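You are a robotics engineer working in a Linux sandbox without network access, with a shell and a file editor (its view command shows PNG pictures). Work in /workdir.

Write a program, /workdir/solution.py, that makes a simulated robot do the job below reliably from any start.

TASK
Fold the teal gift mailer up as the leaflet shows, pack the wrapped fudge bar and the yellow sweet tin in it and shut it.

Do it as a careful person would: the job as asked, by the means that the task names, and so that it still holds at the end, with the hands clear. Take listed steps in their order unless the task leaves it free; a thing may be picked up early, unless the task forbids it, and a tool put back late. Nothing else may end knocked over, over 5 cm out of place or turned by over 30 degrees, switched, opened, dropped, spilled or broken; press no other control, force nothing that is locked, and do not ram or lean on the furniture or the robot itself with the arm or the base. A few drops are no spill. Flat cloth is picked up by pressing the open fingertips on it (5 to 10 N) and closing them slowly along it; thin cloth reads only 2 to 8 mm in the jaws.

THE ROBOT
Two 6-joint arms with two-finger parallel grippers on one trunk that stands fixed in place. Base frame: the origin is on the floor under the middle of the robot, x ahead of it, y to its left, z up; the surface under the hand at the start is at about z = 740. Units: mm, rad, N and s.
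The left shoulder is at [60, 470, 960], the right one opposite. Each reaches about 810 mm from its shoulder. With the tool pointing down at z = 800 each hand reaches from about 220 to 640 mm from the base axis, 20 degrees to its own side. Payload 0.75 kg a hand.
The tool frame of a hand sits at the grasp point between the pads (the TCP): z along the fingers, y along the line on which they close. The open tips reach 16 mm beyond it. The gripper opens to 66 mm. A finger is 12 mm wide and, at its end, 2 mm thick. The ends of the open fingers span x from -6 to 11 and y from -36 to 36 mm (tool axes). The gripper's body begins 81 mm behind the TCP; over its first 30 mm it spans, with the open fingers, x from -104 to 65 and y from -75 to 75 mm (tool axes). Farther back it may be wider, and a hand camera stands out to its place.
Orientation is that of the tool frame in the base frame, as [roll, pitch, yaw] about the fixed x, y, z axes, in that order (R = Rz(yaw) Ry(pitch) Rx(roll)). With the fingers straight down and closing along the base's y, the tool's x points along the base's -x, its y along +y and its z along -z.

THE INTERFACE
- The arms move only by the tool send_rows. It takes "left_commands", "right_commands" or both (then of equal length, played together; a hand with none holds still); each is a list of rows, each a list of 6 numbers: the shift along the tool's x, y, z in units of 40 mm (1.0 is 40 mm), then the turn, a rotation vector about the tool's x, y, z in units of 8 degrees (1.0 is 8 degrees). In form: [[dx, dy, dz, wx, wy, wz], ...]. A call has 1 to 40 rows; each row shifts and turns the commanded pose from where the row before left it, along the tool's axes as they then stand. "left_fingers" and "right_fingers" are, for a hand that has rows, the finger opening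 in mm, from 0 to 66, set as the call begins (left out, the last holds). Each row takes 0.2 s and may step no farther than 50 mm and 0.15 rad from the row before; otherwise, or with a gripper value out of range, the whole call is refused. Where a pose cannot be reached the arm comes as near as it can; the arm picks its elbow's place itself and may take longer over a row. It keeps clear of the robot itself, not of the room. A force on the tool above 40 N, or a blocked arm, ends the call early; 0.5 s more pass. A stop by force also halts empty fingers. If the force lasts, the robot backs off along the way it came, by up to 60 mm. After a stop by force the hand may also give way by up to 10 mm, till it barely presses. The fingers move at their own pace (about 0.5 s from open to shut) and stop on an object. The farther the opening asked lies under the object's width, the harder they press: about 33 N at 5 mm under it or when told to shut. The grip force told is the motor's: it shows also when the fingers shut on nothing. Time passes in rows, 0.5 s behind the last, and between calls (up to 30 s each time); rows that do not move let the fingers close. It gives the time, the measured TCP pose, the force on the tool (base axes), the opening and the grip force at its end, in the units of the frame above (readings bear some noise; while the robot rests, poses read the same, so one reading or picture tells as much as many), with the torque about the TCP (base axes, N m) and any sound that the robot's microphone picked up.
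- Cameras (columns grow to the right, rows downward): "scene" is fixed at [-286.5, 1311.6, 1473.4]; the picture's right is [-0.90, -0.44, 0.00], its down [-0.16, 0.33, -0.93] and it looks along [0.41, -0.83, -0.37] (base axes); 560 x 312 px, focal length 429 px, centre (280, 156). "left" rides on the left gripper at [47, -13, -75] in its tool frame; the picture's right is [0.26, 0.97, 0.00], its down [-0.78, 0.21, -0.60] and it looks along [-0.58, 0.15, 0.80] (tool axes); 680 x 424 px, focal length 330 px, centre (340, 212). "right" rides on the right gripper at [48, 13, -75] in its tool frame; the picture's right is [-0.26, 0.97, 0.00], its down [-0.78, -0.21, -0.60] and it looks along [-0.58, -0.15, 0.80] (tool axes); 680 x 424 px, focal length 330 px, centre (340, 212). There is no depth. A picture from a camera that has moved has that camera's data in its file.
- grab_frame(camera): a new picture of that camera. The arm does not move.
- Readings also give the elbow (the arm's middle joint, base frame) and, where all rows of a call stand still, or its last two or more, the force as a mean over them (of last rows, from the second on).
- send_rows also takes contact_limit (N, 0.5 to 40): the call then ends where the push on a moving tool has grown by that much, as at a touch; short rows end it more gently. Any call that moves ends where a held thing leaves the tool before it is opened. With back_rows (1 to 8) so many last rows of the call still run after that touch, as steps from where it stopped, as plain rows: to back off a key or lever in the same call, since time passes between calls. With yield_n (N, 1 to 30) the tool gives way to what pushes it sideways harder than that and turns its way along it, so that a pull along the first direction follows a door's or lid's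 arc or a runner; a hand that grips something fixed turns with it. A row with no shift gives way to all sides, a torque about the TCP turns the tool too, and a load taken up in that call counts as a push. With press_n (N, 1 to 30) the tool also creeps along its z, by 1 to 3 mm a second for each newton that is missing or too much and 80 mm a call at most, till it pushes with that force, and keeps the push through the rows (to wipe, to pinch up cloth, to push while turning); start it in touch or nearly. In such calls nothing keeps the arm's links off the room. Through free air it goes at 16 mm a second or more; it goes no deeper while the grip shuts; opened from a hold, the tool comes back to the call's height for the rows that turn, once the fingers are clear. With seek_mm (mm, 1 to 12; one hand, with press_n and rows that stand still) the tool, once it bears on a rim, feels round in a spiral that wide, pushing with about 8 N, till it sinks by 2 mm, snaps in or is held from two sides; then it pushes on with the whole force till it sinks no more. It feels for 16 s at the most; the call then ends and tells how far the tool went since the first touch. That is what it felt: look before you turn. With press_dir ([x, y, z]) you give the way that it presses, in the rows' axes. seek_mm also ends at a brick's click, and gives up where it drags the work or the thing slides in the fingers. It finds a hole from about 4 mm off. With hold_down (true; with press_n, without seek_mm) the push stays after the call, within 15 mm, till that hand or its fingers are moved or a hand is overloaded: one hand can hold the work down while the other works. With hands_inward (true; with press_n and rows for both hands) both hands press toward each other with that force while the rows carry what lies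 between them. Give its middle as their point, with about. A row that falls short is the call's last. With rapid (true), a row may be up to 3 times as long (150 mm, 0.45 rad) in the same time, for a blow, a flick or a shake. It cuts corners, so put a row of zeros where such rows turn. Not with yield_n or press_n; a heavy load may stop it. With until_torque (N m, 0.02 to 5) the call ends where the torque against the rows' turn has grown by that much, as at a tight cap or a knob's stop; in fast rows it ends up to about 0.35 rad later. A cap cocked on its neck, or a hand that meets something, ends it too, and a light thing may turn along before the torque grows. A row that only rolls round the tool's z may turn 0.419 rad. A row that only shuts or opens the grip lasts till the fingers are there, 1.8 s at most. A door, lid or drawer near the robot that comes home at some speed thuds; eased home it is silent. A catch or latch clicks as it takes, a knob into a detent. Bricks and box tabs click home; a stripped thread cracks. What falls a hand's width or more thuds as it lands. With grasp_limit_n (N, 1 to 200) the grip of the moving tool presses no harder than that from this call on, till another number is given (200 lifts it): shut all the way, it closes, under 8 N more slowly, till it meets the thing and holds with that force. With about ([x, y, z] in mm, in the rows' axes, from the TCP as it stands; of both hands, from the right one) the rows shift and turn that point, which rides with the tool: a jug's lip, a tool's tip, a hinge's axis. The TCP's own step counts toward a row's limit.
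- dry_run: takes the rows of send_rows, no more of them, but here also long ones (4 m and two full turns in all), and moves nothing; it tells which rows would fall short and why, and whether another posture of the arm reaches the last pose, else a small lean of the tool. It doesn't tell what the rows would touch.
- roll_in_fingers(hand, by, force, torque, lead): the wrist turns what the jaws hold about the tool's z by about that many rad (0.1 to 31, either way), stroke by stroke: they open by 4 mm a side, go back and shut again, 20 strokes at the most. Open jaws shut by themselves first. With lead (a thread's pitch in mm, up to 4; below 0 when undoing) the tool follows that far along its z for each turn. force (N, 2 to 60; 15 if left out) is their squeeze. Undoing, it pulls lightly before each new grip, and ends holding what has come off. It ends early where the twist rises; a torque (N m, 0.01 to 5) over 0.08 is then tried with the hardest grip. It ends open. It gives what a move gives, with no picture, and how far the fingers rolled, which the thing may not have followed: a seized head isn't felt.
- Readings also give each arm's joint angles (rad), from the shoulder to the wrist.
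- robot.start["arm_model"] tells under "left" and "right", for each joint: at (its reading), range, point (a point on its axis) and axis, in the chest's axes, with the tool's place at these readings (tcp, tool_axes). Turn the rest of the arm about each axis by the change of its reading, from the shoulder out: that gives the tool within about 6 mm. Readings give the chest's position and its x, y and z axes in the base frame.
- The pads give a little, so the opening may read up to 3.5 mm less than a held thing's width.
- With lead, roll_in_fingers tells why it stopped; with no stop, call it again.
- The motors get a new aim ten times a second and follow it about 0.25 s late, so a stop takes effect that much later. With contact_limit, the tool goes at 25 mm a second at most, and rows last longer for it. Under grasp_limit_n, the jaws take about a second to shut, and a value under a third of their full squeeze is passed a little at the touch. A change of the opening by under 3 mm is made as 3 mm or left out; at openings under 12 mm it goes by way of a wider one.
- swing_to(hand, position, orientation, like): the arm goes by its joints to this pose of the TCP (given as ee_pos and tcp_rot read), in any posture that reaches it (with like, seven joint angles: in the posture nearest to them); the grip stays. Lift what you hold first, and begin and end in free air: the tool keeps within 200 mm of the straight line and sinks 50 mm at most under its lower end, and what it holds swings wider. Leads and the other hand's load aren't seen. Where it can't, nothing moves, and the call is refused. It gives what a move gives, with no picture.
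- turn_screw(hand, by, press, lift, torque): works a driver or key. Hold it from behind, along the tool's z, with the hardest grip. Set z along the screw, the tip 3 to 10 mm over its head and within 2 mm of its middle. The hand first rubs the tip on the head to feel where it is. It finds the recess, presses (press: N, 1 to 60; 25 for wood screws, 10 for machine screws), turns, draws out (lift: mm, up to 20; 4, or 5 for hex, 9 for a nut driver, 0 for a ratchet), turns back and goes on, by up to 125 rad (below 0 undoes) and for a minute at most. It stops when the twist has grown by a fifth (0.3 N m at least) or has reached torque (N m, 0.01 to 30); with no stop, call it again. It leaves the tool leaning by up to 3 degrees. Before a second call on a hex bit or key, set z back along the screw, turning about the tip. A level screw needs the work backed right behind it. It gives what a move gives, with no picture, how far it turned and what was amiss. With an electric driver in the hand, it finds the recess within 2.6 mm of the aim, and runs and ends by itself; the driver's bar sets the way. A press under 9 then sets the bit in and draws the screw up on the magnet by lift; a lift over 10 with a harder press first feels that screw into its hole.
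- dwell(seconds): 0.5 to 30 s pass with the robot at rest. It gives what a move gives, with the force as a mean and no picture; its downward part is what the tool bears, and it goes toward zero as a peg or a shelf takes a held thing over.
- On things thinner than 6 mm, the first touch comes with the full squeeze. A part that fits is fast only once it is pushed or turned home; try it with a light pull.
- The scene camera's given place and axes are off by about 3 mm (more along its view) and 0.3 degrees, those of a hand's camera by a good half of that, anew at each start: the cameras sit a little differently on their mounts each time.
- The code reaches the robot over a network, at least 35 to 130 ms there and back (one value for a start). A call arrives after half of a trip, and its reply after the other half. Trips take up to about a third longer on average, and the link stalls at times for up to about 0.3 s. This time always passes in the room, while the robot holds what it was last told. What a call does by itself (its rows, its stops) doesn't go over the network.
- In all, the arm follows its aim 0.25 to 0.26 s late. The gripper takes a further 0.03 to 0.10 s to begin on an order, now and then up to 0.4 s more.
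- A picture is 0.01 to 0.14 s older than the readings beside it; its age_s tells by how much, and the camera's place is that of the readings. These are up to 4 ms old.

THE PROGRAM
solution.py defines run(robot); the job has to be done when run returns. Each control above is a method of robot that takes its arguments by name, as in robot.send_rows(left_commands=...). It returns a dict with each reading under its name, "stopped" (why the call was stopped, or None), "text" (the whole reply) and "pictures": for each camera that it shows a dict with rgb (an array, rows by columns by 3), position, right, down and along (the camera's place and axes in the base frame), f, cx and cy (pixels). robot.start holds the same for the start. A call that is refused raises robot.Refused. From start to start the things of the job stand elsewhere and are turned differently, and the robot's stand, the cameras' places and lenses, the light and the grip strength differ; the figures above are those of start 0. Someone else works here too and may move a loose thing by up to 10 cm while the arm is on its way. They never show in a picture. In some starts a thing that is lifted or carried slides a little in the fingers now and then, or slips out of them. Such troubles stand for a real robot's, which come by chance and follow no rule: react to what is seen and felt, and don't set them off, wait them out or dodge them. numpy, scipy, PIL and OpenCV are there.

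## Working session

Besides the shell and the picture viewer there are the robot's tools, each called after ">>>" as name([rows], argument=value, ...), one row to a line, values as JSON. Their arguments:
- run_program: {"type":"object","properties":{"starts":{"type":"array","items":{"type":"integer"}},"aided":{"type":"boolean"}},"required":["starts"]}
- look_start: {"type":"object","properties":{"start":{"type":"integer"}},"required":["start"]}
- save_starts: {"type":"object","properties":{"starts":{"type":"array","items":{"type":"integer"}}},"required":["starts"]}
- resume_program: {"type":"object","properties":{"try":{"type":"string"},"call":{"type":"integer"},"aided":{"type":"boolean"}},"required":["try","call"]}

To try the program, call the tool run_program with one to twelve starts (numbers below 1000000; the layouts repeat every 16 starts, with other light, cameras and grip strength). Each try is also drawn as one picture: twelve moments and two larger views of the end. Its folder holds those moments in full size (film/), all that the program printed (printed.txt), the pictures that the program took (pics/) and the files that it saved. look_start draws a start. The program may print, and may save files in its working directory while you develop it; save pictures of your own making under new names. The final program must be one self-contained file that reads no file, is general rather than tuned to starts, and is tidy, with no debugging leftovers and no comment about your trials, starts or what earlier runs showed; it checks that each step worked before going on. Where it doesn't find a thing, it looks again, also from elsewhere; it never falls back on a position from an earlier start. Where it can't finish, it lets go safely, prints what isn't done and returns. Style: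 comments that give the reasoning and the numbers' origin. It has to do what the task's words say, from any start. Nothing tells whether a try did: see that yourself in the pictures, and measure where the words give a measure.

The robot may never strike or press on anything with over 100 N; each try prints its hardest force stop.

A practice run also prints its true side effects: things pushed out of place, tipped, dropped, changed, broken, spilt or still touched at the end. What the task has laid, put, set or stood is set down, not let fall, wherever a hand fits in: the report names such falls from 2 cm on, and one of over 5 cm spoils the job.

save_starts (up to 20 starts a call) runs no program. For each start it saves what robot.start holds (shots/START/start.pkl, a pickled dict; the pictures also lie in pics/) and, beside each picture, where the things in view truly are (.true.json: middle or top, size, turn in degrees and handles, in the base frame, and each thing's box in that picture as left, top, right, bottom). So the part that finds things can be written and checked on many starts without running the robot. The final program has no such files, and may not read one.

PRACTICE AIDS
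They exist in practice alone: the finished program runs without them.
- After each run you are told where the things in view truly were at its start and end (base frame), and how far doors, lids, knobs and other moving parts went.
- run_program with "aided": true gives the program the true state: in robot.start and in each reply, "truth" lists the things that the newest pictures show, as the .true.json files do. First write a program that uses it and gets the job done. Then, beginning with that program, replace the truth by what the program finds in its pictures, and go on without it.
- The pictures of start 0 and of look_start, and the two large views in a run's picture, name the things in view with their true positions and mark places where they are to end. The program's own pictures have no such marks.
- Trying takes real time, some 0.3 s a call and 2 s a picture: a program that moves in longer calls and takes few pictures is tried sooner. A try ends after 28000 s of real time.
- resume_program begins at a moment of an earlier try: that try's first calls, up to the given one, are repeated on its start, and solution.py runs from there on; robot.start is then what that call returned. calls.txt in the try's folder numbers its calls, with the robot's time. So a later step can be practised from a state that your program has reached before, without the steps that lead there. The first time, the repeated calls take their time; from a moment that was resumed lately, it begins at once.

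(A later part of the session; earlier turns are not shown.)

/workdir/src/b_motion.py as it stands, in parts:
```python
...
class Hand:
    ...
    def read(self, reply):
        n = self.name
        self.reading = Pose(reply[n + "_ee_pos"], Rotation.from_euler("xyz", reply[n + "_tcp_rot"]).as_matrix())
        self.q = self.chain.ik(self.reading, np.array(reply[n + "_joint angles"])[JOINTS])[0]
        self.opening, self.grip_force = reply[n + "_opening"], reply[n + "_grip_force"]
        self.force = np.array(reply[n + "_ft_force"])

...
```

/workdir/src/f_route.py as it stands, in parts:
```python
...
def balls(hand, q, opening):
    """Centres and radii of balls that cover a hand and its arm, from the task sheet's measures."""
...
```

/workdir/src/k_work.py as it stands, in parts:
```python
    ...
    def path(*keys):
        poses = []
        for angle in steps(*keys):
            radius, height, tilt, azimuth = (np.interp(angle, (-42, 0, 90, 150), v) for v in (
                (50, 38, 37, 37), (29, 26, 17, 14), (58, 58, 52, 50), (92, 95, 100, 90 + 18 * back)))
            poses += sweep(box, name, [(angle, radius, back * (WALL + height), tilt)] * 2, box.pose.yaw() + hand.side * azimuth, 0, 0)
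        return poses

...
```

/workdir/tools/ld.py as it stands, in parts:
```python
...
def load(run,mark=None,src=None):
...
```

```bash
cd /workdir && for s in 0 4 6 9 12 8 1; do echo "--- $s"; sed -n '/creasing the back/,/mark creasing/p' runs/061_start$s/log.txt | cut -c1-200; done; for s in 3 5; do echo "--- 060 $s"; sed -n '/creasing the back/,/mark creasing/p' runs/060_start$s/log.txt | cut -c1-200; done
```

```text
--- 0
== creasing the back wall
158 pinned l[ 15 -51  41] e[ 20 -16   3] r[-49 -82   4] e[ 19 -11  34] | BW 136 lBE -2 rBE -2 | 417,-45,80 tilt 3
161 down -10 l[ -1 -37  23] e[ -4 -22  39] | BW 141 lBE -8 rBE -8 | 404,-75,88
163 off l[154 -53  48] e[ 0 -3  2] r[-362   18  289] e[-2  1 -1] | BW 81 lBE -2 rBE -2 | 400,-97,82
164 back l[154 -54 107] e[ 0 -1 -1] |  | 400,-97,82
167 seen 1 0.000 x 398(+1) y -99(-1) yaw 81(+0) BW 81(-0) LID 1(-0) lBE -2(+0) rBE -1(+1)?
169 seen 2 0.000 x 397(+0) y -98(-0) yaw 81(+0) BW 81(+1) LID 0(-1) lBE -2(-0) rBE -0(+2)
mark creasing the back wall 169
--- 4
== creasing the back wall
170 pinned l[ 11 -49  41] e[ 17 -14   3] r[-49 -81   5] e[ 21 -10  38] | BW 136 lBE -3 rBE -3 | 429,-31,78
173 down -7 l[ -4 -36  26] e[ -8 -20  42] | BW 142 TF 11 lBE -10 rBE -10 | 415,-58,85
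175 off l[152 -51  47] e[-2 -1  2] r[-374   29  286] e[-1  4 -4] | BW 82 lBE -5 rBE -5 | 411,-81,80
176 back l[149 -51 108] e[-3  0  1] |  | 411,-81,80
179 seen 1 0.000 x 406(-1) y -83(+1) yaw 80(+0) BW 82(-0) LID 1(+0) lBE -4(+1) rBE -11(-5)
mark creasing the back wall 179
--- 6
== creasing the back wall
165 pinned l[ 11 -49  41] e[ 16 -13   3] r[-48 -81   5] e[ 21 -10  36] | BW 135 lBE -1 rBE -1 | 418,-49,80
168 down -10 l[  2 -36  23] e[ -2 -21  40] | BW 141 lBE -8 rBE -8 | 407,-71,83
170 off l[156 -50  47] e[2 0 1] r[-360   15  289] e[ 0 -1 -1] | BW 82 lBE -2 rBE -2 | 402,-91,78
171 back l[158 -52 108] e[ 2 -2  1] |  | 402,-91,78
174 seen 1 0.000 x 399(-1) y -90(-0) yaw 78(+0) BW 82(+0) LID 0(-1) lBE -3(-0) rBE -3(-1)
mark creasing the back wall 174
--- 9
== creasing the back wall
148 pinned l[ 11 -51  44] e[ 16 -15   5] r[-49 -81   4] e[ 20 -11  34] | BW 136 lBE -2 rBE -2 | 414,-48,78
151 down -4 l[ -2 -40  28] e[ -6 -25  45] | BW 142 TF 12 lBE -10 rBE -10 | 402,-72,84
153 off l[153 -53  48] e[-2 -3  3] r[-355   12  287] e[ 1  0 -3] | BW 82 lBE -5 rBE -5 | 396,-95,78
154 back l[152 -56 113] e[-1 -3  4] |  | 396,-95,78
157 seen 1 0.000 x 395(+2) y -95(-1) yaw 78(-0) BW 82(-0) LID 0(-0) lBE -6(-1) rBE -15(-10)?
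159 seen 2 0.000 x 394(+1) y -95(-1) yaw 78(-0) BW 83(+0) LID -0(-1) lBE -5(-0) rBE -4(+1)
mark creasing the back wall 159
--- 12
== creasing the back wall
143 pinned l[ 11 -51  42] e[ 16 -16   4] r[-49 -82   4] e[ 19 -11  34] | BW 136 lBE -2 rBE -2 | 406,-57,78
146 down -11 l[  0 -37  21] e[ -4 -22  39] | BW 141 TF 13 lBE -8 rBE -8 | 393,-85,82
148 off l[155 -54  49] e[ 1 -4  4] r[-349    9  285] e[ 0  3 -5] | BW 81 lBE -3 rBE -3 | 389,-105,77
149 back l[156 -54 108] e[ 1  0 -1] |  | 389,-105,77
152 seen 1 0.000 x 390(-1) y -105(+0) yaw 77(+0) BW 82(+1) LID -0(-1) lBE -3(-0) rBE -3(-0)
mark creasing the back wall 152
--- 8
== creasing the back wall
148 pinned l[  9 -51  44] e[ 15 -16   6] r[-49 -81   4] e[ 20 -10  35] | BW 136 lBE -3 rBE -3 | 419,-43,77
151 down -2 l[ -3 -40  30] e[ -6 -25  47] | BW 145 TF 12 lBE -16 rBE -16 | 406,-60,81
153 off l[155 -53  50] e[ 1 -3  4] r[-361    0  288] e[ 0 -4 -2] | BW 85 lBE -9 rBE -9 | 401,-81,75
154 back l[157 -53 107] e[ 1  0 -3] |  | 401,-81,75
157 seen 1 0.000 x 398(-0) y -82(+0) yaw 74(-0) BW 85(+0) LID 0(-0) lBE -9(+1) rBE -10(-1)
mark creasing the back wall 157
--- 1
== creasing the back wall
174 pinned l[ 15 -43  33] e[20 -8 -6] r[-49 -82   6] e[ 20 -11  39] | BW 136 lBE -2 rBE -2 | 420,-40,79
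177 down -11 l[  0 -32  22] e[ -3 -18  38] | BW 142 lBE -10 rBE -10 | 408,-59,82
179 off l[156 -48  47] e[2 2 1] r[-377   15  286] e[-1  0 -4] | BW 83 lBE -5 rBE -5 | 402,-80,77
180 back l[157 -46 105] e[ 1  2 -2] |  | 402,-80,77
183 seen 1 0.020 x 404(-3) y -77(+1) yaw 77(+0) BW 61(-22) LID 65(+60) lBE 7(+11)? rBE -13(-8)
185 seen 2 0.000 x 404(-2) y -77(+0) yaw 77(+0) BW 82(-1) LID 7(+2) lBE -2(+3) rBE -4(+1)
mark creasing the back wall 185
--- 060 3
== creasing the back wall
152 pinned l[  7 -45  59] e[  5 -10   7] r[-49 -81   5] e[ 19 -11  34] | BW 130 | 410,-53,75
155 down 4 l[ -9 -40  37] e[-13 -25  55] | BW 146 LID 4 lBE -18 rBE -18 | 406,-63,74
157 off l[153 -54  48] e[-1 -4  3] r[-344   22  288] e[-1  1 -2] | BW 86 LID 1 lBE -13 rBE -13 | 398,-87,69
158 back l[153 -55 109] e[ 0 -2  1] |  | 398,-87,69
161 seen 1 0.000 x 405(+0) y -90(+1) yaw 68(+0) BW 86(+1) LID 0(-0) lBE -14(-1) rBE -15(-2)?
163 seen 2 0.001 x 405(+0) y -90(-0) yaw 68(+0) BW 87(+1) LID -0(-1) lBE -14(-1) rBE -13(-0)
mark creasing the back wall 163
--- 060 5
== creasing the back wall
145 pinned l[ 10 -44  50] e[ 8 -9 -2] r[-49 -80   4] e[ 19 -10  35] | BW 135 | 419,-50,75
148 down 3 l[ -5 -41  36] e[-10 -25  53] | BW 147 TF 14 lBE -20 rBE -20 | 414,-61,77
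150 off l[153 -50  44] e[-1  0 -1] r[-353   25  292] e[-2 -2  2] | BW 87 lBE -16 rBE -16 | 408,-80,72
151 back l[153 -49 100] e[ 0  1 -4] |  | 408,-80,72
154 seen 1 0.000 x 409(+3) y -79(-1) yaw 72(-0) BW 87(-0) LID 1(-0) lBE -18(-1) rBE -14(+3)
mark creasing the back wall 154
```

```bash
cd /workdir && sed -n '/standing the back/,$p' runs/061_start0/log.txt | cut -c1-170 | head -90
```

```text
== standing the back wall
270 stood r[ 13 -68 125] e[ 7 -2 -2] | BW 93 LID 3 | 415,95,0 tilt 2
271 off r[  67 -146  146] e[ 3  0 -2] | BW 80 LID 1 | 415,95,0 tilt 2
273 seen 1 0.000 x 412(-2) y 92(-1) yaw 0(-0) BW 78(-2) LID 2(+0)
mark standing the back wall 273
mark 3 273
== raising the right wall
277 lifted l[-55  38  42] e[ 0 -3  5] r[  -1 -214   34] e[-1  2  0] | FW 84 BW 79 lO 4 | 416,90,0 tilt 6
278 under l[-55  38  43] e[ 0 -3  5] r[   0 -174   38] e[0 0 0] |  | 416,91,0 tilt 6
279 5 r[   1 -173   37] e[1 0 0] | FW 87 lO 1 rO 6 rT 3 rI 2 | 415,94,0
280 30 r[   0 -164   76] e[ 0 -1 -5] | FW 89 rO 21 rT 7 rI 6 | 415,94,0 tilt 2
281 60 r[   0 -128  119] e[ 0 -2 -2] | FW 87 rO 53 rFE 84 | 415,94,0
282 90 r[  2 -75 135] e[ 2 -2 -1] | rO 84 rFE 89 rBE 88 | 415,94,0
283 up r[  5 -33 126] e[ 5 -5 -1] | rO 90 rT 38 rI 13 rFE 90 rBE 91 | 415,94,0
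284 side r[   2 -186  143] e[ 2 -1  0] | BW 77 rO 44 rT 16 rI 1 rFE 83 | 415,94,0
286 seen 1 0.000 x 412(+0) y 92(-1) yaw -0(-0) rO 45(+1) rT 13? rI 3?
288 seen 2 0.000 x 412(+0) y 92(-1) yaw -0(+0) rO 44(+0) rT 15? rI 3?
mark raising the right wall 288
== locking the right wall
290 carried l[-55  39  32] e[1 1 0] | rO 41 rBE 81 | 395,3,1
292 seen 1 0.000 x 392(-0) y 1(-1) yaw 0(+0)
296 (42, 46, 15, 50) r[  2 -66  41] e[4 0 2] | rO 90 rT 68 rI 48 rFE 90 rBE 98 | 395,3,1
297 (50, 30, 0, 40) r[  1 -69  32] e[3 1 2] | rT 64 rI 76 rBE 94 | 395,3,1
298 (61, 32, 0, 29) r[  1 -74  32] e[3 1 0] | rT 60 rI 92 rBE 92 | 395,4,1 tilt 1
   STOP 299 stopped in row 1 (right hand): the held thing left the tool; the commanded pose is now the measured one
300 (71, 36, 0, 19) r[ -3 -80  35] e[-1  1 -1] | rT 53 rI 108 rBE 89 | 393,2,0 tilt 1
   STOP 301 stopped in row 2 (right hand): the held thing left the tool; the commanded pose is now the measured one
303 pinched 8.6 r[ -3 -85  37] e[-1  0 -1] | FW 89 BW 78 rT 54 rI 124 | 393,2,0 tilt 2
304 tilted r[ -3 -87  35] e[ 9 10 15] | BW 80 rT 59 rI 120 | 393,2,0 tilt 1
307 pinched 7.8 r[ -4 -85  37] e[-2  0 -1] | FW 88 | 394,2,0
308 tilted r[ -4 -87  35] e[ 8 11 16] | rT 63 rI 117 | 394,2,0
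311 pinched 7.8 r[ -4 -84  37] e[-2  1 -1] | BW 81 rT 59 rI 121 | 394,3,1
312 tilted r[ -4 -86  35] e[ 8 11 16] | rT 67 rI 113 | 394,3,1
315 pinched 8.5 r[ -5 -83  37] e[-3  2 -1] | rT 60 rI 120 | 395,3,1
316 tilted r[ -5 -86  36] e[ 8 11 16] | rT 68 rI 112 | 395,3,1
319 pinched 8.5 r[ -6 -83  37] e[-4  2 -1] | rT 60 rI 119 | 395,3,1
320 tilted r[ -6 -85  35] e[ 8 11 17] | rT 69 rI 111 | 395,3,1
323 pinched 8.3 r[ -6 -83  36] e[-4  2 -2] | rT 60 rI 119 | 396,4,1
324 tilted r[ -6 -85  35] e[ 8 11 17] | rT 71 rI 109 | 396,4,1
327 pinched 8.2 r[ -7 -83  36] e[-5  2 -2] | rT 61 rI 119 | 396,4,1
328 tilted r[ -7 -85  35] e[ 8 11 17] | rT 71 rI 109 | 396,4,1
331 pinched 8.2 r[ -6 -82  37] e[-4  3 -1] | rT 61 rI 119 | 396,4,1
332 tilted r[ -6 -85  35] e[ 8 11 17] | rT 73 rI 107 | 396,4,1
334 open r[ -2 -83  83] e[ 0  2 -2] | rO 52 rT 42 rI 71 rFE 85 rBE 81 | 396,4,1
337 pressed r[ -2 -81  67] e[12 15 28] | rT 36 rI 81 rBE 83 | 396,4,1
338 off r[ -3 -83 104] e[-1 -2 -3] | rI 71 rBE 81 | 396,4,1
340 seen 1 0.002 x 392(-0) y 2(-1) yaw 0(-0) FW 89(+1) BW 81(-0) rO 64 rT 87? rI 92? rFE 80(-4)
342 seen 2 0.000 x 392(-0) y 2(-1) yaw 0(-0) FW 89(+1) BW 81(+0) rO 53 rT 49? rI 58(-13)? rFE 80(-4)
== locking the right wall
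TROUBLE the right hand cannot reach [391. -68. 799.]
350 seen 1 0.003 x 392(-1) y 2(-1) yaw 0(-0) FW 89(+2) BW 81(+0) rO 65 rT 86? rI 91? rFE 80(-4)
352 seen 2 0.000 x 392(-0) y 2(-1) yaw 0(-0) FW 89(+1) BW 81(+0) rO 53 rT 49? rI 58(-13)? rFE 80(-4)
== locking the right wall
TROUBLE the right hand cannot reach [391. -68. 800.]
360 seen 1 0.003 x 392(-0) y 2(-1) yaw 0(-0) FW 89(+2) BW 81(+0) rO 65 rT 87? rI 93? rFE 80(-4)
362 seen 2 0.000 x 393(+0) y 2(-1) yaw 0(-0) FW 89(+1) BW 81(+0) rO 53 rT 49? rI 58(-13)? rFE 80(-4)
== locking the right wall
TROUBLE the right hand cannot reach [391. -69. 800.]
369 seen 1 0.003 x 392(-0) y 2(-1) yaw 0(-0) FW 89(+1) BW 81(+0) rO 65 rT 88? rI 93? rFE 80(-4)
371 seen 2 0.000 x 393(+0) y 2(-1) yaw 0(-0) FW 89(+1) BW 81(+0) rO 53 rT 49? rI 58(-13)? rFE 80(-4)
FAILED locking the right wall did not work [('experiment', 2098), ('job', 1943), ('<lambda>', 1935), ('fold_side', 1883), ('until', 1795)]
```

```bash
cd /workdir && echo 7; sed -n '/raising the front/,$p' runs/061_start7/log.txt | cut -c1-200 | head -70; echo 11; sed -n '/bending the front/,$p' runs/061_start11/log.txt | cut -c1-200 | head -60
```

```text
7
== raising the front wall
    178 left hand out of reach, approached as far as the arm can: row 38 (row 38: the arm would meet the other arm; short by 14.0 mm and 0.017 rad)
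187 (10, 45, 45, 60) l[19 76  3] e[-16 -14  36] r[-85  48  36] e[-2 -2  0] | FW 14 | 397,-88,78
188 (30, 47, 45, 60) l[19 76  3] e[-16 -14  36] r[-80  48  49] e[-1 -1 -3] | FW 28 | 397,-88,78
189 (60, 48, 45, 60) l[19 76  3] e[-16 -14  36] r[-70  48  65] e[-7 -2 -6] | FW 50 | 398,-87,78
190 (90, 48, 45, 55) l[19 75  3] e[-16 -15  36] r[-42  48  74] e[-5 -3 -2] | FW 84 | 398,-87,79
191 short 16 l[19 75  3] e[-16 -15  36] r[-5 45 62] e[-5 -6  0] | FW 131 | 398,-86,79
192 short 2 l[20 75  2] e[-15 -15  36] r[ 3 44 54] e[-6 -8  4] | FW 144 lFE -18 rFE -18 | 399,-84,80
193 short -2 l[20 75  2] e[-15 -15  36] r[ 5 44 51] e[-5 -8  5] | FW 148 lFE -30 rFE -30 | 399,-84,80
196 front r[-80  43 152] e[-2 -3  0] | FW 84 lFE -17 rFE -17 | 400,-84,80
199 seen 1 0.000 x 403(-0) y -87(-1) yaw 79(+0) FW 85(+1) lFE -17(-0) rFE -18
mark raising the front wall 199
mark 2 199
== folding the left front ear
201 seen 1 0.000 x 403(-0) y -87(-1) yaw 79(+0)
207 gripped 1.8 r[-53 -38  34] e[1 0 2] | FW 87 BW 82 | 400,-83,80
208 carried r[-53 -39  34] e[ 2 -1  2] | BW 81 | 403,-19,1
210 seen 1 0.000 x 406(-1) y -20(+1) yaw 0(+0)
TROUBLE a hand was held up on its way
220 seen 1 0.004 x 408(+0) y -18(+0) yaw 0(-0) lFE 80(+97)?
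222 seen 2 0.002 x 408(+0) y -18(+1) yaw 0(+0) lFE 77(+94)?
mark folding the left front ear 222
== folding the left back ear
TROUBLE a hand was held up on its way
230 seen 1 0.019 x 408(-0) y -18(+0) yaw 0(+0) lFE 77(+94) lBE 80(+89)?
232 seen 2 0.010 x 407(-0) y -19(-0) yaw 0(+0) lFE 77(+94) lBE 53(+62)?
== folding the left back ear
238 10 l[ 61 120  31] e[ 8 -2  4] | BW 85 lBE 13 | 404,-16,1
239 60 l[ 43 106  31] e[18  0  6] | FW 90 BW 94 lBE 37 | 403,-16,1 tilt 2
240 100 l[51 94 30] e[32 13  7] | FW 92 LID -1 lW -2 | 403,-17,1 tilt 3
241 158 l[82 72 28] e[42 20 10] | FW 89 BW 98 lO -6 lT 2 lI 2 lBE 45 lW 8 rO 2 | 417,-32,-10 tilt 2
242 ear l[ 31 141  58] e[ 7 -7  6] r[-55 -38  34] e[3 1 2] | BW 85 lO -2 lBE 21 lW 0 | 403,-17,1 tilt 1
244 seen 1 0.002 x 407(-1) y -18(+1) yaw -0(-0) lFE 77(+94) lBE 22(+1)
== folding the left back ear
250 10 l[ 54 117  31] e[ 3 -5  4] | FW 88 lBE 22 | 404,-16,0 tilt 1
251 60 l[32 99 29] e[ 8 -7  5] | lBE 68 | 403,-16,1 tilt 1
252 100 l[23 70 26] e[  5 -11   5] | BW 77 lBE 115 | 404,-17,0 tilt 1
253 158 l[42 38 24] e[  3 -14   7] | BW 73 lBE 165 | 404,-17,0 tilt 1
254 ear l[ 28 140  55] e[ 5 -8  5] r[-54 -38  33] e[3 2 1] | lBE 84 | 404,-17,0 tilt 1
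256 seen 1 0.004 x 409(+1) y -19(+0) yaw 0(+0) lFE 77(+94) lBE 87(+3)
mark folding the left back ear 256
== folding the right front ear
262 seen 1 0.003 x 408(+1) y -19(-1) yaw 0(+0) lFE 77(+94)
TROUBLE a hand was held up on its way
273 seen 1 0.003 x 421(+0) y -43(-0) yaw 1(+0) FW 88(+11) lFE 77(+94)
TROUBLE a hand was held up on its way
284 seen 1 0.002 x 449(-1) y -67(-0) yaw 1(+0) FW 89(+23) lFE 77(+89)
290 gripped 0.0 l[-55  38  32] e[-1  0  0] | FW 67 lO 0 lT 1 lFE -12 rO -0 rFE -13 | 438,-64,3
TROUBLE the front wall is not in the fingers
298 seen 1 0.037 x 441(-0) y -65(+1) yaw 3(-0) FW 84(+17) lFE 77(+89) rFE -22(-9)
300 seen 2 0.019 x 441(-0) y -66(+1) yaw 3(-0) FW 83(+17) lFE 77(+89) rFE -22(-10)
304 gripped 0.0 l[-55  39  31] e[-1  1 -1] |  | 431,-65,5
TROUBLE the front wall is not in the fingers
312 seen 1 0.041 x 424(-10) y -72(-5) yaw 8(+4) FW 81(+15) TF 11(-4) lFE 77(+89) rFE -23(-10)
314 seen 2 0.021 x 435(+1) y -66(+1) yaw 5(+0) FW 82(+15) lFE 77(+89) rFE -23(-10)
319 gripped 0.0 l[-56  36  32] e[-2 -2  0] |  | 426,-65,7
TROUBLE the front wall is not in the fingers
TROUBLE the mailer could not be held by its front wall
332 seen 1 0.004 x 427(-0) y -67(-0) yaw 7(+0) FW 82(+15) lFE 77(+89) rFE 80(+93)?
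334 seen 2 0.003 x 427(-0) y -67(-1) yaw 7(+0) FW 82(+15) lFE 77(+89) rFE 80(+93)?
mark folding the right front ear 334
== folding the right back ear
337 seen 1 0.002 x 429(+2) y -66(+1) yaw 7(+0) FW 82(+15) lFE 77(+89) rFE 80(+93)
342 gripped 0.0 l[-55  37  33] e[ 0 -1  1] |  | 417,-65,9
TROUBLE the front wall is not in the fingers
350 seen 1 0.053 x 421(+0) y -67(+1) yaw 9(-0) FW 82(+16) lFE 77(+89) rFE 80(+93)
352 seen 2 0.027 x 421(+0) y -67(+1) yaw 9(-0) FW 82(+16) lFE 77(+89) rFE 80(+93)
357 gripped 0.0 l[-57  35  33] e[-2 -3  1] |  | 410,-66,12
TROUBLE the front wall is not in the fingers
365 seen 1 0.053 x 414(+1) y -68(+1) yaw 11(-0) FW 83(+16) lFE 77(+89) rFE 80(+93)
11
== bending the front wall
140 down r[-79   0   2] e[12 -8 25] |  | 420,-52,74
142 curled 52.4 46.5 r[-71   0  14] e[10 -8 24] |  | 420,-52,74
145 free r[-66  -4  72] e[ 2 -1  1] | BW 50 | 424,-45,74
147 seen 1 0.000 x 422(-1) y -43(-1) yaw 74(+0) FW 2(+1)
== bending the front wall
152 down r[-79   0   2] e[12 -8 25] |  | 424,-44,75
154 curled 52.2 49.2 r[-73  -1  15] e[ 8 -9 26] | FW 29 | 424,-44,74
   STOP 155 stopped in row 1 (right hand): the held thing left the tool; the commanded pose is now the measured one
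158 free r[-70  -6  73] e[-1 -3  1] | FW 9 | 427,-38,75
160 seen 1 0.000 x 425(-1) y -37(-1) yaw 74(+0) FW 11(+2)
mark bending the front wall 160
== creasing the back wall
166 pinned l[ 14 -53  40] e[ 19 -18   1] r[-49 -79   4] e[20 -9 36] | BW 137 lBE -3 rBE -3 | 423,-43,78 tilt 1
169 down -6 l[ -3 -39  26] e[ -8 -24  43] | BW 143 TF 11 lBE -12 rBE -12 | 408,-69,87
171 off l[153 -52  47] e[-2 -2  1] r[-367   28  287] e[-3 -1 -3] | BW 84 lBE -7 rBE -7 | 404,-92,81
172 back l[152 -54 106] e[ 0 -2 -1] |  | 404,-92,81
175 seen 1 0.000 x 404(+0) y -90(-0) yaw 81(+0) BW 84(+1) LID -1(-1) lBE -8(-1) rBE -14(-7)?
177 seen 2 0.000 x 404(-0) y -90(-0) yaw 81(-0) BW 84(+1) LID -0(-1) lBE -8(-1) rBE -8(-1)
mark creasing the back wall 177
== raising the front wall
    178 left hand out of reach, approached as far as the arm can: row 21 (row 21: the arm would meet the other arm; short by 22.0 mm and 0.052 rad)
    180 left hand out of reach, approached as far as the arm can: row 4 (row 4: the arm would meet the robot's body; short by 8.0 mm and 0.0 rad)
TROUBLE a hand was held up on its way
190 seen 1 0.000 x 403(-1) y -90(-0) yaw 81(+0) FW 29(+19) lFE -6(-6)? rFE -9
192 seen 2 0.000 x 403(-1) y -91(-1) yaw 81(-0) FW 10(+1) lFE 2(+1) rFE 2(+1)
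== raising the front wall
TROUBLE a hand was held up on its way
205 seen 1 0.000 x 403(-1) y -91(-0) yaw 81(+0) FW 30(+20) lFE -6(-6)? rFE -10
207 seen 2 0.000 x 403(-1) y -91(-1) yaw 81(-0) FW 10(+1) lFE 1(+1) rFE 2(+1)
== raising the front wall
TROUBLE a hand was held up on its way
220 seen 1 0.000 x 403(-0) y -90(-0) yaw 81(+0) FW 29(+20) lFE -6(-6)? rFE -9
222 seen 2 0.000 x 403(-1) y -91(-1) yaw 81(-0) FW 10(+1) lFE 2(+1) rFE 2(+1)
== raising the front wall
TROUBLE a hand was held up on its way
235 seen 1 0.000 x 403(-0) y -90(-0) yaw 81(+0) FW 28(+18) lFE -6(-6)? rFE -9
237 seen 2 0.000 x 403(-1) y -91(-1) yaw 81(-0) FW 10(+1) lFE 1(+1) rFE 1(+1)
FAILED raising the front wall did not work [('experiment', 2098), ('job', 1943), ('<lambda>', 1934), ('raise_walls', 1861), ('until', 1795)]
```

```bash
cd /workdir && cat tools/ld.py; grep -a "out of reach\|short by" runs/05[7-9]*/log.txt runs/06*/log.txt | cut -c1-220; python3 - <<'E'
import pickle,numpy as np
np.set_printoptions(suppress=True,linewidth=200,precision=1)
for s,(a,b) in (('7',(175,190)),('11',(176,186))):
    log,_=pickle.load(open('runs/061_start%s/log.pkl'%s,'rb'))
    for n,name,r in log:
        if a<=n<=b and 'left_ee_pos' in r:
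            c=r['cmd']['left']; print(n,name,np.array(r['left_ee_pos']),c[0]-r['left_ee_pos'],c[4]*1000,np.array(r['right_ee_pos']), r['left_elbow'], r['right_elbow'])
    print()
E
```

```text
import sys,pickle,glob,base64,os; sys.path.insert(0,'/workdir'); sys.path.insert(0,'/workdir/tools')
from solution import *
def load(run,mark=None,src=None):
    d=glob.glob('/workdir/runs/'+run+'*')[0]; log,pics=pickle.load(open(d+'/log.pkl','rb'))
    rig=extra=None
    if mark:
        st=pickle.load(open(glob.glob('/workdir/runs/'+(src or run)+'*')[0]+'/states.pkl','rb'))[mark]
        class Rb: start={}; Refused=None
        rig,extra=restore(Rb,unplain(st))
    return rig,extra,log,pics
runs/061_start11/log.txt:    178 left hand out of reach, approached as far as the arm can: row 21 (row 21: the arm would meet the other arm; short by 22.0 mm and 0.052 rad)
runs/061_start11/log.txt:    180 left hand out of reach, approached as far as the arm can: row 4 (row 4: the arm would meet the robot's body; short by 8.0 mm and 0.0 rad)
runs/061_start7/log.txt:    178 left hand out of reach, approached as far as the arm can: row 38 (row 38: the arm would meet the other arm; short by 14.0 mm and 0.017 rad)
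175 send_rows [ 304.5  227.1 1049.2] [-4.5  0.3  3.5] [  0.5   3.9   6.4 -12.5  -5.8   0.9] [ 297.7 -377.4 1042. ] [91.0, 439.0, 1263.0] [21.0, -483.1, 1263.1]
176 send_rows [ 304.   227.2 1049. ] [-4.   0.2  3.7] [  5.8   3.9   6.4 -10.7   6.7   2.6] [240.7 -41.4 981.3] [91.0, 439.0, 1263.0] [107.1, -325.9, 1225.9]
178 send_rows [311.4 -50.5 839.9] [11.7 -6.5 -3.7] [  5.8   3.9   6.4 -10.7   6.7   2.6] [240.8 -41.  981.2] [119.1, 225.0, 1134.0] [107.1, -325.9, 1225.9]
179 send_rows [311.7 -51.6 839.7] [11.4 -5.4 -3.5] [ -8.2  17.9  -1.2  -4.1  -7.3 -11.4] [ 343.8 -196.2  839. ] [119.1, 225.2, 1133.1] [233.0, -412.0, 1206.0]
180 send_rows [315.6 -52.5 771.8] [13.6 -3.9 -4.6] [ -8.2  17.9  -1.2  -4.1  -7.3 -11.4] [ 343.6 -196.3  839. ] [126.0, 205.0, 1097.8] [233.0, -412.0, 1206.0]
181 send_rows [319.9 -52.4 768.3] [12.9 -3.7 -4.6] [-17.8  24.2  -4.5  -4.1 -21.3 -18. ] [ 343.5 -196.4  839. ] [129.2, 205.1, 1094.9] [233.0, -412.0, 1206.0]
182 send_rows [320.2 -54.1 768. ] [12.4  0.5 -8.2] [-20.3  24.2  -4.5  -4.1 -33.9 -23.3] [ 343.4 -196.4  839. ] [129.2, 205.1, 1094.9] [233.0, -412.0, 1206.0]
183 send_rows [320.4 -53.1 759. ] [  1.5  19.4 -44.8] [-22.7  24.6  -4.5  -0.6 -36.5 -29.2] [ 343.3 -196.6  839. ] [131.1, 202.9, 1092.1] [233.0, -412.0, 1206.0]
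184 send_rows [320.4 -53.1 759. ] [  1.5  19.4 -44.8] [-22.7  24.6  -4.5  -0.6 -36.5 -29.2] [ 343.5 -197.9  786. ] [131.1, 202.9, 1092.1] [270.9, -398.9, 1170.0]
185 send_rows [320.4 -53.1 759. ] [  1.5  19.4 -44.8] [-22.7  24.6  -4.5  -0.6 -36.5 -29.2] [ 345.4 -197.8  786.7] [131.1, 202.9, 1092.1] [270.9, -400.1, 1170.1]
186 send_rows [320.4 -53.1 759. ] [  1.5  19.4 -44.8] [-22.7  24.6  -4.5  -0.6 -36.5 -29.2] [ 346.6 -197.9  787.2] [131.1, 202.9, 1092.1] [270.9, -400.1, 1170.1]
187 send_rows [320.4 -53.1 759. ] [  1.5  19.4 -44.8] [-22.7  24.6  -4.5  -0.6 -36.5 -29.2] [ 352.5 -177.3  790.4] [131.1, 202.9, 1092.1] [267.1, -387.9, 1169.9]
188 send_rows [320.4 -53.1 759. ] [  1.5  19.4 -44.8] [-22.7  24.6  -4.5  -0.6 -36.5 -29.2] [ 352.9 -172.8  803.7] [131.1, 202.9, 1092.1] [257.0, -389.1, 1179.0]
189 send_rows [320.5 -53.  759. ] [  1.4  19.3 -44.8] [-22.7  24.6  -4.5  -0.6 -36.5 -29.2] [ 354.9 -162.2  820.3] [131.1, 202.9, 1092.1] [245.1, -388.1, 1188.9]
190 send_rows [320.7 -52.8 759. ] [  1.2  19.1 -44.8] [-22.7  24.6  -4.5  -0.6 -36.5 -29.2] [ 359.4 -133.8  830.9] [132.2, 202.9, 1092.1] [229.1, -376.0, 1196.9]

176 send_rows [ 303.4  217.7 1049.4] [-2.2  0.3  0.8] [ 0.1 10.7 11.6 -4.6 -3.1 -4.2] [232.1 -85.3 987.1] [92.0, 436.9, 1262.2] [87.1, -369.8, 1247.9]
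178 send_rows [254.1  23.5 866.9] [ 69.  -88.8 -38.1] [ 0.1 10.7 11.6 -4.6 -3.1 -4.2] [231.7 -85.7 987.1] [96.9, 255.0, 1175.0] [87.1, -369.8, 1247.9]
179 send_rows [254.5  22.3 867. ] [ 68.6 -87.6 -38.2] [ 0.1 10.7 11.6 -4.6 -3.1 -4.2] [ 321.2 -195.8  824.3] [97.0, 255.0, 1174.0] [236.0, -406.2, 1202.2]
180 send_rows [252.1  32.1 819.5] [ 70.7 -97.4 -53.1] [ 0.1 10.7 11.6 -4.6 -3.1 -4.2] [ 320.9 -196.2  823.9] [99.1, 244.0, 1162.1] [236.0, -406.2, 1202.2]
181 send_rows [245.3  34.3 819.6] [ 77.5 -99.6 -53.2] [ 0.1 10.7 11.6 -4.6 -3.1 -4.2] [ 320.7 -196.3  823.7] [95.1, 244.0, 1164.0] [236.0, -406.2, 1202.2]
182 send_rows [170.8 104.7 897.3] [ 72.9 -71.4 -70.3] [ 0.1 10.7 11.6 -4.6 -3.1 -4.2] [ 320.6 -196.5  823.5] [66.1, 289.9, 1207.1] [236.0, -406.2, 1202.2]
183 send_rows [170.2 106.1 897.6] [ 73.5 -72.8 -70.6] [ 0.1 10.7 11.6 -4.6 -3.1 -4.2] [ 320.6 -196.6  823.4] [66.1, 289.9, 1207.1] [236.0, -406.2, 1202.2]
184 send_rows [133.7  71.2 976.4] [ 64.4 -52.2 -72.1] [ 0.1 10.7 11.6 -4.6 -3.1 -4.2] [ 320.5 -196.7  823.3] [51.1, 289.1, 1207.0] [236.0, -406.2, 1202.2]
185 send_rows [133.6  71.  976.7] [ 64.5 -52.  -72.4] [ 0.1 10.7 11.6 -4.6 -3.1 -4.2] [ 320.7 -195.9  823.5] [51.1, 289.1, 1207.0] [236.0, -406.2, 1202.2]
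186 send_rows [133.5  70.9 976.7] [ 64.6 -51.9 -72.4] [ 0.1 10.7 11.6 -4.6 -3.1 -4.2] [ 320.5 -195.9  823.4] [51.1, 289.1, 1207.0] [236.0, -406.2, 1202.2]
```

```bash
cd /workdir && cat > /tmp/a.py <<'E'
import sys; sys.path.insert(0,'/workdir/tools')
from ld import *
def gap(rig,r):
    for h in rig.hands: h.read(r)
    a,b=[balls(h,h.q,h.opening) for h in rig.hands]
    d=np.linalg.norm(a[0][:,None]-b[0],axis=2)-a[1][:,None]-b[1]
    i,j=np.unravel_index(d.argmin(),d.shape); return round(d.min()),i,j
for s in '7','11':
    rig,_,log,_=load('061_start'+s,'1')
    for n,name,r in log:
        if n==178: print(s,gap(rig,r))
for s in '8','2':
    rig,_,log,_=load('061_start'+s,'1')
    print([(n,)+gap(rig,r) for n,name,r in log if 'left_ee_pos' in r and name=='send_rows' and gap(rig,r)[0]<60])
E
python3 /tmp/a.py | sed 's/np.int64//g'
```

```text
7 (-2, (20), (4))
11 (7, (16), (4))
[(121, 49, (0), (14)), (122, 29, (0), (14)), (149, 58, (5), (2)), (168, 55, (14), (0)), (169, 30, (14), (0)), (170, 17, (14), (2)), (171, 17, (14), (3)), (172, 17, (14), (3)), (174, 54, (14), (0)), (175, 55, (14), (0)), (212, 58, (17), (20)), (214, 58, (17), (20)), (215, 58, (17), (20)), (216, 37, (17), (16)), (281, 46, (19), (10)), (282, 18, (19), (10)), (283, 25, (19), (10)), (284, 28, (19), (10)), (285, 31, (19), (10)), (286, 31, (19), (10)), (287, 9, (19), (10)), (288, 8, (19), (10)), (289, 49, (19), (10)), (290, 58, (19), (19)), (291, 49, (19), (19)), (292, 49, (19), (19)), (293, 49, (19), (19)), (294, 47, (19), (19)), (303, 53, (10), (17)), (304, 55, (10), (17)), (324, 55, (0), (19)), (333, 41, (14), (19)), (334, 15, (14), (19)), (335, 21, (14), (19)), (336, 25, (14), (19)), (337, 25, (14), (19)), (338, 26, (14), (19)), (339, 29, (14), (19)), (340, 7, (14), (19)), (341, 6, (14), (19)), (342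, 44, (14), (19)), (343, 58, (19), (19)), (344, 47, (19), (19)), (345, 44, (19), (19)), (346, 44, (19), (19)), (347, 41, (19), (19)), (348, 58, (19), (19)), (473, 48, (17), (19)), (474, 45, (17), (19)), (475, 40, (17), (19)), (476, 39, (17), (19)), (477, 58, (17), (19)), (478, 26, (17), (19))]
[(121, 52, (0), (14)), (122, 35, (0), (14)), (160, 59, (14), (5)), (170, 56, (14), (0)), (171, 33, (14), (0)), (172, 20, (14), (3)), (173, 18, (14), (3)), (174, 18, (14), (3)), (176, 57, (14), (0)), (177, 58, (14), (0)), (220, 39, (17), (16)), (286, 45, (19), (10)), (287, 18, (19), (10)), (288, 24, (19), (10)), (289, 24, (19), (10)), (290, 28, (19), (10)), (291, 31, (19), (10)), (292, 30, (19), (10)), (293, 31, (19), (10)), (294, 10, (19), (10)), (295, 8, (19), (10)), (296, 47, (19), (10)), (298, 50, (19), (19)), (299, 50, (19), (19)), (300, 50, (19), (19)), (301, 48, (19), (19)), (310, 56, (10), (17)), (311, 57, (10), (17)), (341, 44, (14), (19)), (342, 30, (14), (19)), (343, 17, (14), (19)), (344, 21, (14), (19)), (345, 21, (14), (19)), (346, 26, (14), (19)), (347, 28, (14), (19)), (348, 28, (14), (19)), (349, 58, (14), (19)), (350, 32, (14), (19)), (351, 9, (14), (19)), (352, 8, (14), (19)), (353, 44, (14), (19)), (354, 59, (19), (19)), (355, 48, (19), (19)), (356, 47, (19), (19)), (357, 45, (19), (19)), (358, 42, (19), (19)), (359, 56, (19), (19)), (485, 48, (17), (19)), (486, 44, (17), (19)), (487, 39, (17), (19)), (488, 38, (17), (19)), (489, 57, (17), (19)), (490, 27, (17), (19))]
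```

```bash
cd /workdir && for s in 8 2; do grep -av "^ *[0-9]* *STOP" runs/061_start$s/log.txt | sed -n '/folding the left front ear/,/mark locking the right/p' | cut -c1-150; done | head -150; grep -a "TROUBLE" runs/061_start{1,2,8,10,14,6}/log.txt -B3 | cut -c1-200 | grep -av "start6.*3[0-9][0-9] seen" | head -60
```

```text
== folding the left front ear
180 seen 1 0.000 x 399(-0) y -80(-0) yaw 76(-0)
186 gripped 1.9 r[-55 -38  32] e[0 0 0] | FW 87 BW 84 | 402,-78,76
187 carried r[-57 -40  32] e[-2 -2  0] | FW 88 BW 82 | 405,-20,1
189 seen 1 0.000 x 403(+1) y -20(+1) yaw 1(+0)
193 10 l[-52 122  26] e[-1 -1  0] | lFE 8 | 410,-21,0
194 60 l[-25 104  23] e[-1 -1  0] | lFE 54 | 411,-21,-1
195 100 l[-15  83  18] e[ 2  2 -2] | lFE 96 | 411,-21,0
196 158 l[-36  51  17] e[ 3 -1  0] | BW 81 lFE 164 | 408,-19,1
197 ear l[-25 146  49] e[ 0 -2 -1] r[-54 -37  31] e[ 0  0 -1] | lFE 84 | 408,-19,1
199 seen 1 0.000 x 405(+1) y -20(+1) yaw 0(+0) lFE 80(-4)?
201 seen 2 0.000 x 405(+0) y -20(+0) yaw 0(+0) lFE 81(-2)?
mark folding the left front ear 201
== folding the left back ear
207 10 l[ 58 126  28] e[5 3 1] | BW 83 lBE 14 | 408,-18,1
208 60 l[ 30 108  25] e[4 2 0] | BW 86 lBE 57 | 408,-18,0
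209 100 l[21 83 22] e[ 1  2 -1] | BW 84 lBE 97 | 408,-18,0
210 158 l[39 50 17] e[-1 -1 -1] | BW 75 lBE 161 | 408,-19,0
211 ear l[ 28 149  51] e[ 3  0 -2] r[-55 -38  31] e[ 0  0 -1] | lBE 81 | 408,-18,0
213 seen 1 0.000 x 405(+0) y -20(-0) yaw 0(+0) lBE 84(+2)
mark folding the left back ear 213
== folding the right front ear
219 seen 1 0.000 x 405(-0) y -21(-0) yaw 0(+0)
225 gripped 1.9 l[-56  37  32] e[-2 -1  0] |  | 407,-19,0
226 carried l[-55  40  33] e[0 2 1] |  | 414,97,0
228 seen 1 0.000 x 412(+0) y 95(-1) yaw -0(-0)
234 10 r[ -51 -123   26] e[-1  0  0] | rFE 8 | 417,101,1 tilt 1
235 60 r[ -24 -106   23] e[-1  0  0] | rFE 52 | 417,101,2 tilt 1
236 100 r[-15 -83  20] e[ 3 -2  1] | rFE 92 | 417,101,1 tilt 1
237 158 r[-34 -55  16] e[ 4 -3  0] | rFE 156 | 415,99,0 tilt 1
238 ear l[-55  38  34] e[0 4 2] r[ -23 -146   52] e[2 2 2] | rFE 79 | 414,99,0 tilt 1
240 seen 1 0.000 x 412(-1) y 97(-0) yaw -0(-0) rFE 80(+1)?
242 seen 2 0.000 x 413(-0) y 97(-0) yaw -0(-0) rFE 80(+1)?
mark folding the right front ear 242
== folding the right back ear
248 10 r[  62 -127   27] e[ 6 -4  1] | FW 86 BW 77 rBE 14 | 414,99,0 tilt 2
249 60 r[  35 -109   28] e[ 6 -3  0] | BW 82 rBE 54 | 415,99,1 tilt 2
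250 100 r[ 27 -84  26] e[ 5 -3 -1] | rBE 95 | 415,99,1 tilt 2
251 158 r[ 42 -51  19] e[0 1 0] | BW 74 rBE 160 | 416,100,1 tilt 2
252 ear l[-56  36  36] e[1 4 4] r[  30 -149   56] e[ 3 -1  1] | rBE 81 | 416,100,1 tilt 2
254 seen 1 0.000 x 416(+2) y 97(-0) yaw -0(-0) rBE 87(+5)
mark folding the right back ear 254
== standing the back wall
256 stood r[ 12 -67 130] e[ 6 -1  4] | BW 93 LID 3 | 414,98,0 tilt 2
257 off r[  67 -146  152] e[3 0 4] | BW 85 LID 1 | 414,98,0 tilt 2
259 seen 1 0.000 x 411(-2) y 96(-0) yaw -0(-0) BW 83(-2) LID 1(-0) rBE 86(+5)
mark standing the back wall 259
mark 3 259
== raising the right wall
262 lifted l[-56  36  41] e[-1 -1  3] r[   0 -216   33] e[0 0 0] | BW 84 lO 4 | 414,95,0 tilt 5
263 under l[-56  37  41] e[-1  0  3] r[   0 -173   37] e[0 1 0] |  | 414,95,0 tilt 5
264 5 r[   0 -173   37] e[0 1 0] | FW 88 lO 1 rO 6 rT 3 rI 3 | 412,96,0
265 30 r[   1 -164   81] e[ 1 -2  0] | rO 25 rT 6 rI 5 | 412,96,0 tilt 1
266 60 r[   1 -128  121] e[ 1 -2  0] | rO 55 rFE 85 | 412,96,0
267 90 r[  3 -74 138] e[ 3 -1  2] | rO 86 rFE 89 rBE 88 | 412,96,0
268 up r[  8 -32 126] e[ 8 -4  0] | rO 90 rT 41 rI 12 rFE 90 rBE 90 | 412,96,0
269 side r[   4 -184  144] e[4 2 2] | BW 82 rT 17 rI 1 rFE 83 | 412,96,0
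271 seen 1 0.000 x 409(-0) y 94(-1) yaw -0(-0) rO 44(-0) rT 19? rI 2? rBE 85(+4)
273 seen 2 0.000 x 410(+0) y 95(+0) yaw -0(-0) rO 44(-0) rT 18? rI 2?
mark raising the right wall 273
== locking the right wall
275 carried l[-55  37  32] e[-2  2  0] | rO 41 rBE 81 | 393,3,0
277 seen 1 0.000 x 390(-0) y 0(+0) yaw -0(-0)
281 (42, 46, 15, 50) r[  0 -67  42] e[ 2 -1  2] | rO 90 rT 71 rI 44 rFE 90 rBE 90 | 394,2,0
282 (50, 30, 0, 40) r[  0 -70  32] e[2 0 2] | rT 75 rI 63 | 394,2,0
283 (61, 32, 0, 29) r[  1 -78  32] e[ 3 -3  0] | rO 88 rI 80 | 394,3,1
284 (71, 36, 0, 19) r[ -1 -81  36] e[1 0 0] | rI 88 | 394,3,1 tilt 1
286 pinched 8.4 r[ -2 -85  38] e[0 0 0] | rO 90 rT 72 rI 108 | 394,3,0
    287 heard: click, click
287 tilted r[ -2 -87  37] e[ 8 11 16] | rT 80 rI 101 | 394,2,0
289 open r[  2 -88  85] e[ 4 -3  0] | BW 88 rT 78 | 394,2,0
294 pressed r[  0 -82  65] e[14 13 26] | rT 85 rI 94 | 393,2,0
295 off r[  2 -83 105] e[ 2 -1  0] |  | 393,2,0
297 seen 1 0.001 x 390(-0) y 2(+2) yaw -0(+0) FW 88(+0) BW 88(+0) rO 88 rT 87? rI 93(-0)? rFE 82(-8)
299 seen 2 0.000 x 390(+0) y 1(+1) yaw -0(+0) FW 88(+0) BW 89(+1) rO 89(-1) rT 96(+10)? rI 91(-2)? rFE 81(-8)
mark locking the right wall 299
== folding the left front ear
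182 seen 1 0.000 x 404(+2) y -98(-2) yaw 83(-0)
188 gripped 1.9 r[-54 -37  33] e[0 1 1] | FW 87 BW 83 | 408,-98,82 tilt 1
189 carried r[-51 -42  33] e[ 4 -4  1] | BW 81 | 416,-24,0
191 seen 1 0.000 x 410(+1) y -22(+0) yaw -0(+0)
197 10 l[-54 122  25] e[-2  0 -1] | lFE 12 | 416,-23,-1
198 60 l[-25 106  23] e[-1  1 -1] | lFE 58 | 417,-24,-2
199 100 l[-16  83  20] e[2 2 0] | lFE 97 | 417,-24,-2
200 158 l[-34  52  18] e[5 1 1] | lFE 158 | 416,-23,-1
201 ear l[-25 147  50] e[ 1 -1 -1] r[-56 -37  33] e[ 4 -1  0] | lFE 81 | 416,-23,-1
203 seen 1 0.000 x 409(+0) y -20(+1) yaw -1(+0) lFE 80(-1)?
205 seen 2 0.000 x 409(+0) y -20(+0) yaw -1(+0) lFE 85(+4)?
mark folding the left front ear 205
== folding the left back ear
211 10 l[ 58 127  30] e[4 4 3] | lBE 14 | 416,-22,-1
212 60 l[ 29 111  28] e[3 5 2] | BW 87 lBE 53 | 416,-22,-1
213 100 l[21 87 24] e[2 6 0] | BW 86 lBE 89 | 416,-22,-1
214 158 l[39 54 19] e[-1  3  1] | BW 72 lBE 154 | 416,-22,-1
215 ear l[ 26 150  52] e[1 2 0] r[-55 -39  33] e[ 4 -1  0] | lBE 78 | 416,-22,-1
217 seen 1 0.000 x 410(+1) y -21(-1) yaw -0(+0) lFE 85(+4) lBE 79(+2)
mark folding the left back ear 217
== folding the right front ear
223 seen 1 0.000 x 410(+1) y -21(-1) yaw -1(+0) lFE 85(+4)
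229 gripped 1.9 l[-55  37  33] e[ 0 -1  1] |  | 416,-22,-1
230 carried l[-55  36  33] e[ 0 -2  1] |  | 418,89,-1
232 seen 1 0.001 x 411(+1) y 91(-1) yaw -0(+0) lFE 85(+4)
238 10 r[ -52 -121   27] e[-2  2  1] | rFE 9 | 420,94,0
239 60 r[ -23 -105   22] e[0 1 0] | rFE 50 | 422,95,1
240 100 r[-15 -82  19] e[ 2 -1  0] | rFE 88 | 422,95,1
241 158 r[-33 -52  17] e[ 5 -1  1] | rFE 157 | 420,94,0
242 ear l[-53  40  34] e[2 2 2] r[ -23 -144   49] e[1 4 0] | rFE 80 | 420,94,0
244 seen 1 0.000 x 414(+2) y 95(-1) yaw 0(-0) lFE 85(+4) rFE 80(-0)?
246 seen 2 0.000 x 414(+3) y 95(-1) yaw 0(-0) lFE 85(+4) rFE 80(-0)?
mark folding the right front ear 246
== folding the right back ear
252 10 r[  61 -126   27] e[ 4 -3  1] | BW 78 rBE 12 | 419,94,0 tilt 1
253 60 r[  33 -110   29] e[ 3 -4 -1] | BW 83 rBE 51 | 420,94,0 tilt 1
254 100 r[ 25 -85  26] e[ 1 -4 -2] | rBE 92 | 420,94,0 tilt 1
255 158 r[ 40 -53  17] e[-2 -1 -3] | BW 72 rBE 159 | 421,95,1 tilt 1
256 ear l[-56  37  35] e[2 2 2] r[  27 -149   55] e[-2 -1 -2] | rBE 81 | 420,94,0 tilt 1
258 seen 1 0.000 x 416(+4) y 95(-1) yaw -0(-0) lFE 85(+4) rBE 83(+3)
mark folding the right back ear 258
== standing the back wall
260 stood r[ 10 -68 129] e[ 4 -2  2] | BW 93 LID 3 | 419,93,-1 tilt 1
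261 off r[  64 -146  150] e[-1  0  2] | BW 84 LID 1 | 419,93,-1 tilt 1
263 seen 1 0.000 x 412(+0) y 93(-1) yaw -0(-0) BW 84(-0) LID 0(-1) lFE 85(+4)
mark standing the back wall 263
mark 3 263
== raising the right wall
267 lifted l[-58  38  39] e[-2 -1  2] r[   1 -216   34] e[1 0 1] | BW 83 lO 4 | 416,91,-1 tilt 5
268 under l[-58  38  39] e[-2 -1  2] r[   0 -174   37] e[ 0  0 -1] |  | 415,91,-1 tilt 5
269 5 r[   1 -173   36] e[ 1  0 -1] | lO 1 rO 6 rT 3 rI 2 | 416,91,-1
270 30 r[   0 -163   77] e[ 0 -1 -4] | FW 89 rO 23 rT 6 rI 5 | 416,91,-1 tilt 1
271 60 r[   1 -127  118] e[ 1 -1 -3] | FW 88 rO 54 rFE 85 | 416,91,-1
272 90 r[  2 -76 135] e[ 2 -2 -1] | rO 84 rFE 89 rBE 88 | 416,91,-1
273 up r[  6 -33 124] e[ 6 -5 -2] | rO 90 rT 40 rI 12 rFE 90 rBE 90 | 416,91,-1
274 side r[   2 -184  142] e[2 2 0] | BW 80 rT 17 rI 1 rFE 83 | 416,91,-1
276 seen 1 0.000 x 410(+2) y 93(-0) yaw -1(-0) lFE 85(+4) rO 44(+0) rT 14? rI 5?
278 seen 2 0.000 x 411(+3) y 92(-1) yaw -0(-0) lFE 85(+4) rO 43(-1) rT 20? rI 1?
mark raising the right wall 278
== locking the right wall
280 carried l[-56  36  32] e[-1 -1  0] | rO 42 rBE 81 | 396,-1,0
282 seen 1 0.000 x 390(+1) y -1(-1) yaw 0(-0) lFE 85(+4)
286 (42, 46, 15, 50) r[  1 -66  42] e[3 0 3] | rO 90 rT 72 rI 41 rFE 90 rBE 94 | 396,-1,0
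287 (50, 30, 0, 40) r[  1 -68  33] e[3 2 3] | rT 77 rI 59 | 396,-1,0
289 (61, 32, 0, 29) r[  0 -75  33] e[2 1 1] | rO 88 rI 74 rBE 89 | 396,0,0
290 (71, 36, 0, 19) r[ -3 -79  37] e[-1  2  1] | FW 91 rT 75 rI 88 | 396,0,0 tilt 4
293 pinched 8.4 r[ -3 -83  39] e[-1  2  1] | FW 90 BW 82 rO 90 rI 105 | 396,0,0 tilt 3
    294 heard: click, click
294 tilted r[ -3 -85  37] e[ 8 10 16] | rT 82 rI 98 | 395,0,-1 tilt 2
296 open r[ -4 -83  86] e[-2  2  1] | BW 88 | 395,0,-1 tilt 2
301 pressed r[ -1 -82  64] e[13 14 25] | FW 88 rI 97 | 394,0,-1
302 off r[ -2 -82 102] e[-1  0 -2] | rT 83 | 394,0,-1
304 seen 1 0.004 x 388(+2) y 3(+1) yaw -1(+0) FW 89(+0) BW 89(+1) lFE 85(+4) rO 88 rT 87? rI 93(-3)? rFE 82(-8)
runs/061_start10/log.txt-151 seen 1 0.000 x 428(-1) y -39(+1) yaw 72(-0) FW 5(+1)
runs/061_start10/log.txt-== bending the front wall
runs/061_start10/log.txt-155 down r[-77  -1   2] e[14 -9 26] |  | 433,-42,72
runs/061_start10/log.txt:TROUBLE the right hand cannot reach [ 396. -114.  729.]
runs/061_start10/log.txt-164 seen 1 0.000 x 431(-1) y -31(+1) yaw 73(-0) FW 6(+1)
runs/061_start10/log.txt-== bending the front wall
runs/061_start10/log.txt-169 down r[-78  -1   2] e[14 -9 27] | FW 5 BW 48 | 436,-36,72
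runs/061_start10/log.txt:TROUBLE the right hand cannot reach [ 403. -102.  742.]
--
runs/061_start6/log.txt-174 seen 1 0.000 x 399(-1) y -90(-0) yaw 78(+0) BW 82(+0) LID 0(-1) lBE -3(-0) rBE -3(-1)
runs/061_start6/log.txt-mark creasing the back wall 174
runs/061_start6/log.txt-== raising the front wall
runs/061_start6/log.txt:TROUBLE no free way for the left hand
--
runs/061_start6/log.txt-== locking the right wall
runs/061_start6/log.txt:TROUBLE the right hand cannot reach [384. -70. 800.]
runs/061_start6/log.txt-== locking the right wall
runs/061_start6/log.txt:TROUBLE the right hand cannot reach [385. -71. 800.]
runs/061_start6/log.txt-== locking the right wall
runs/061_start6/log.txt:TROUBLE the right hand cannot reach [385. -71. 800.]
```

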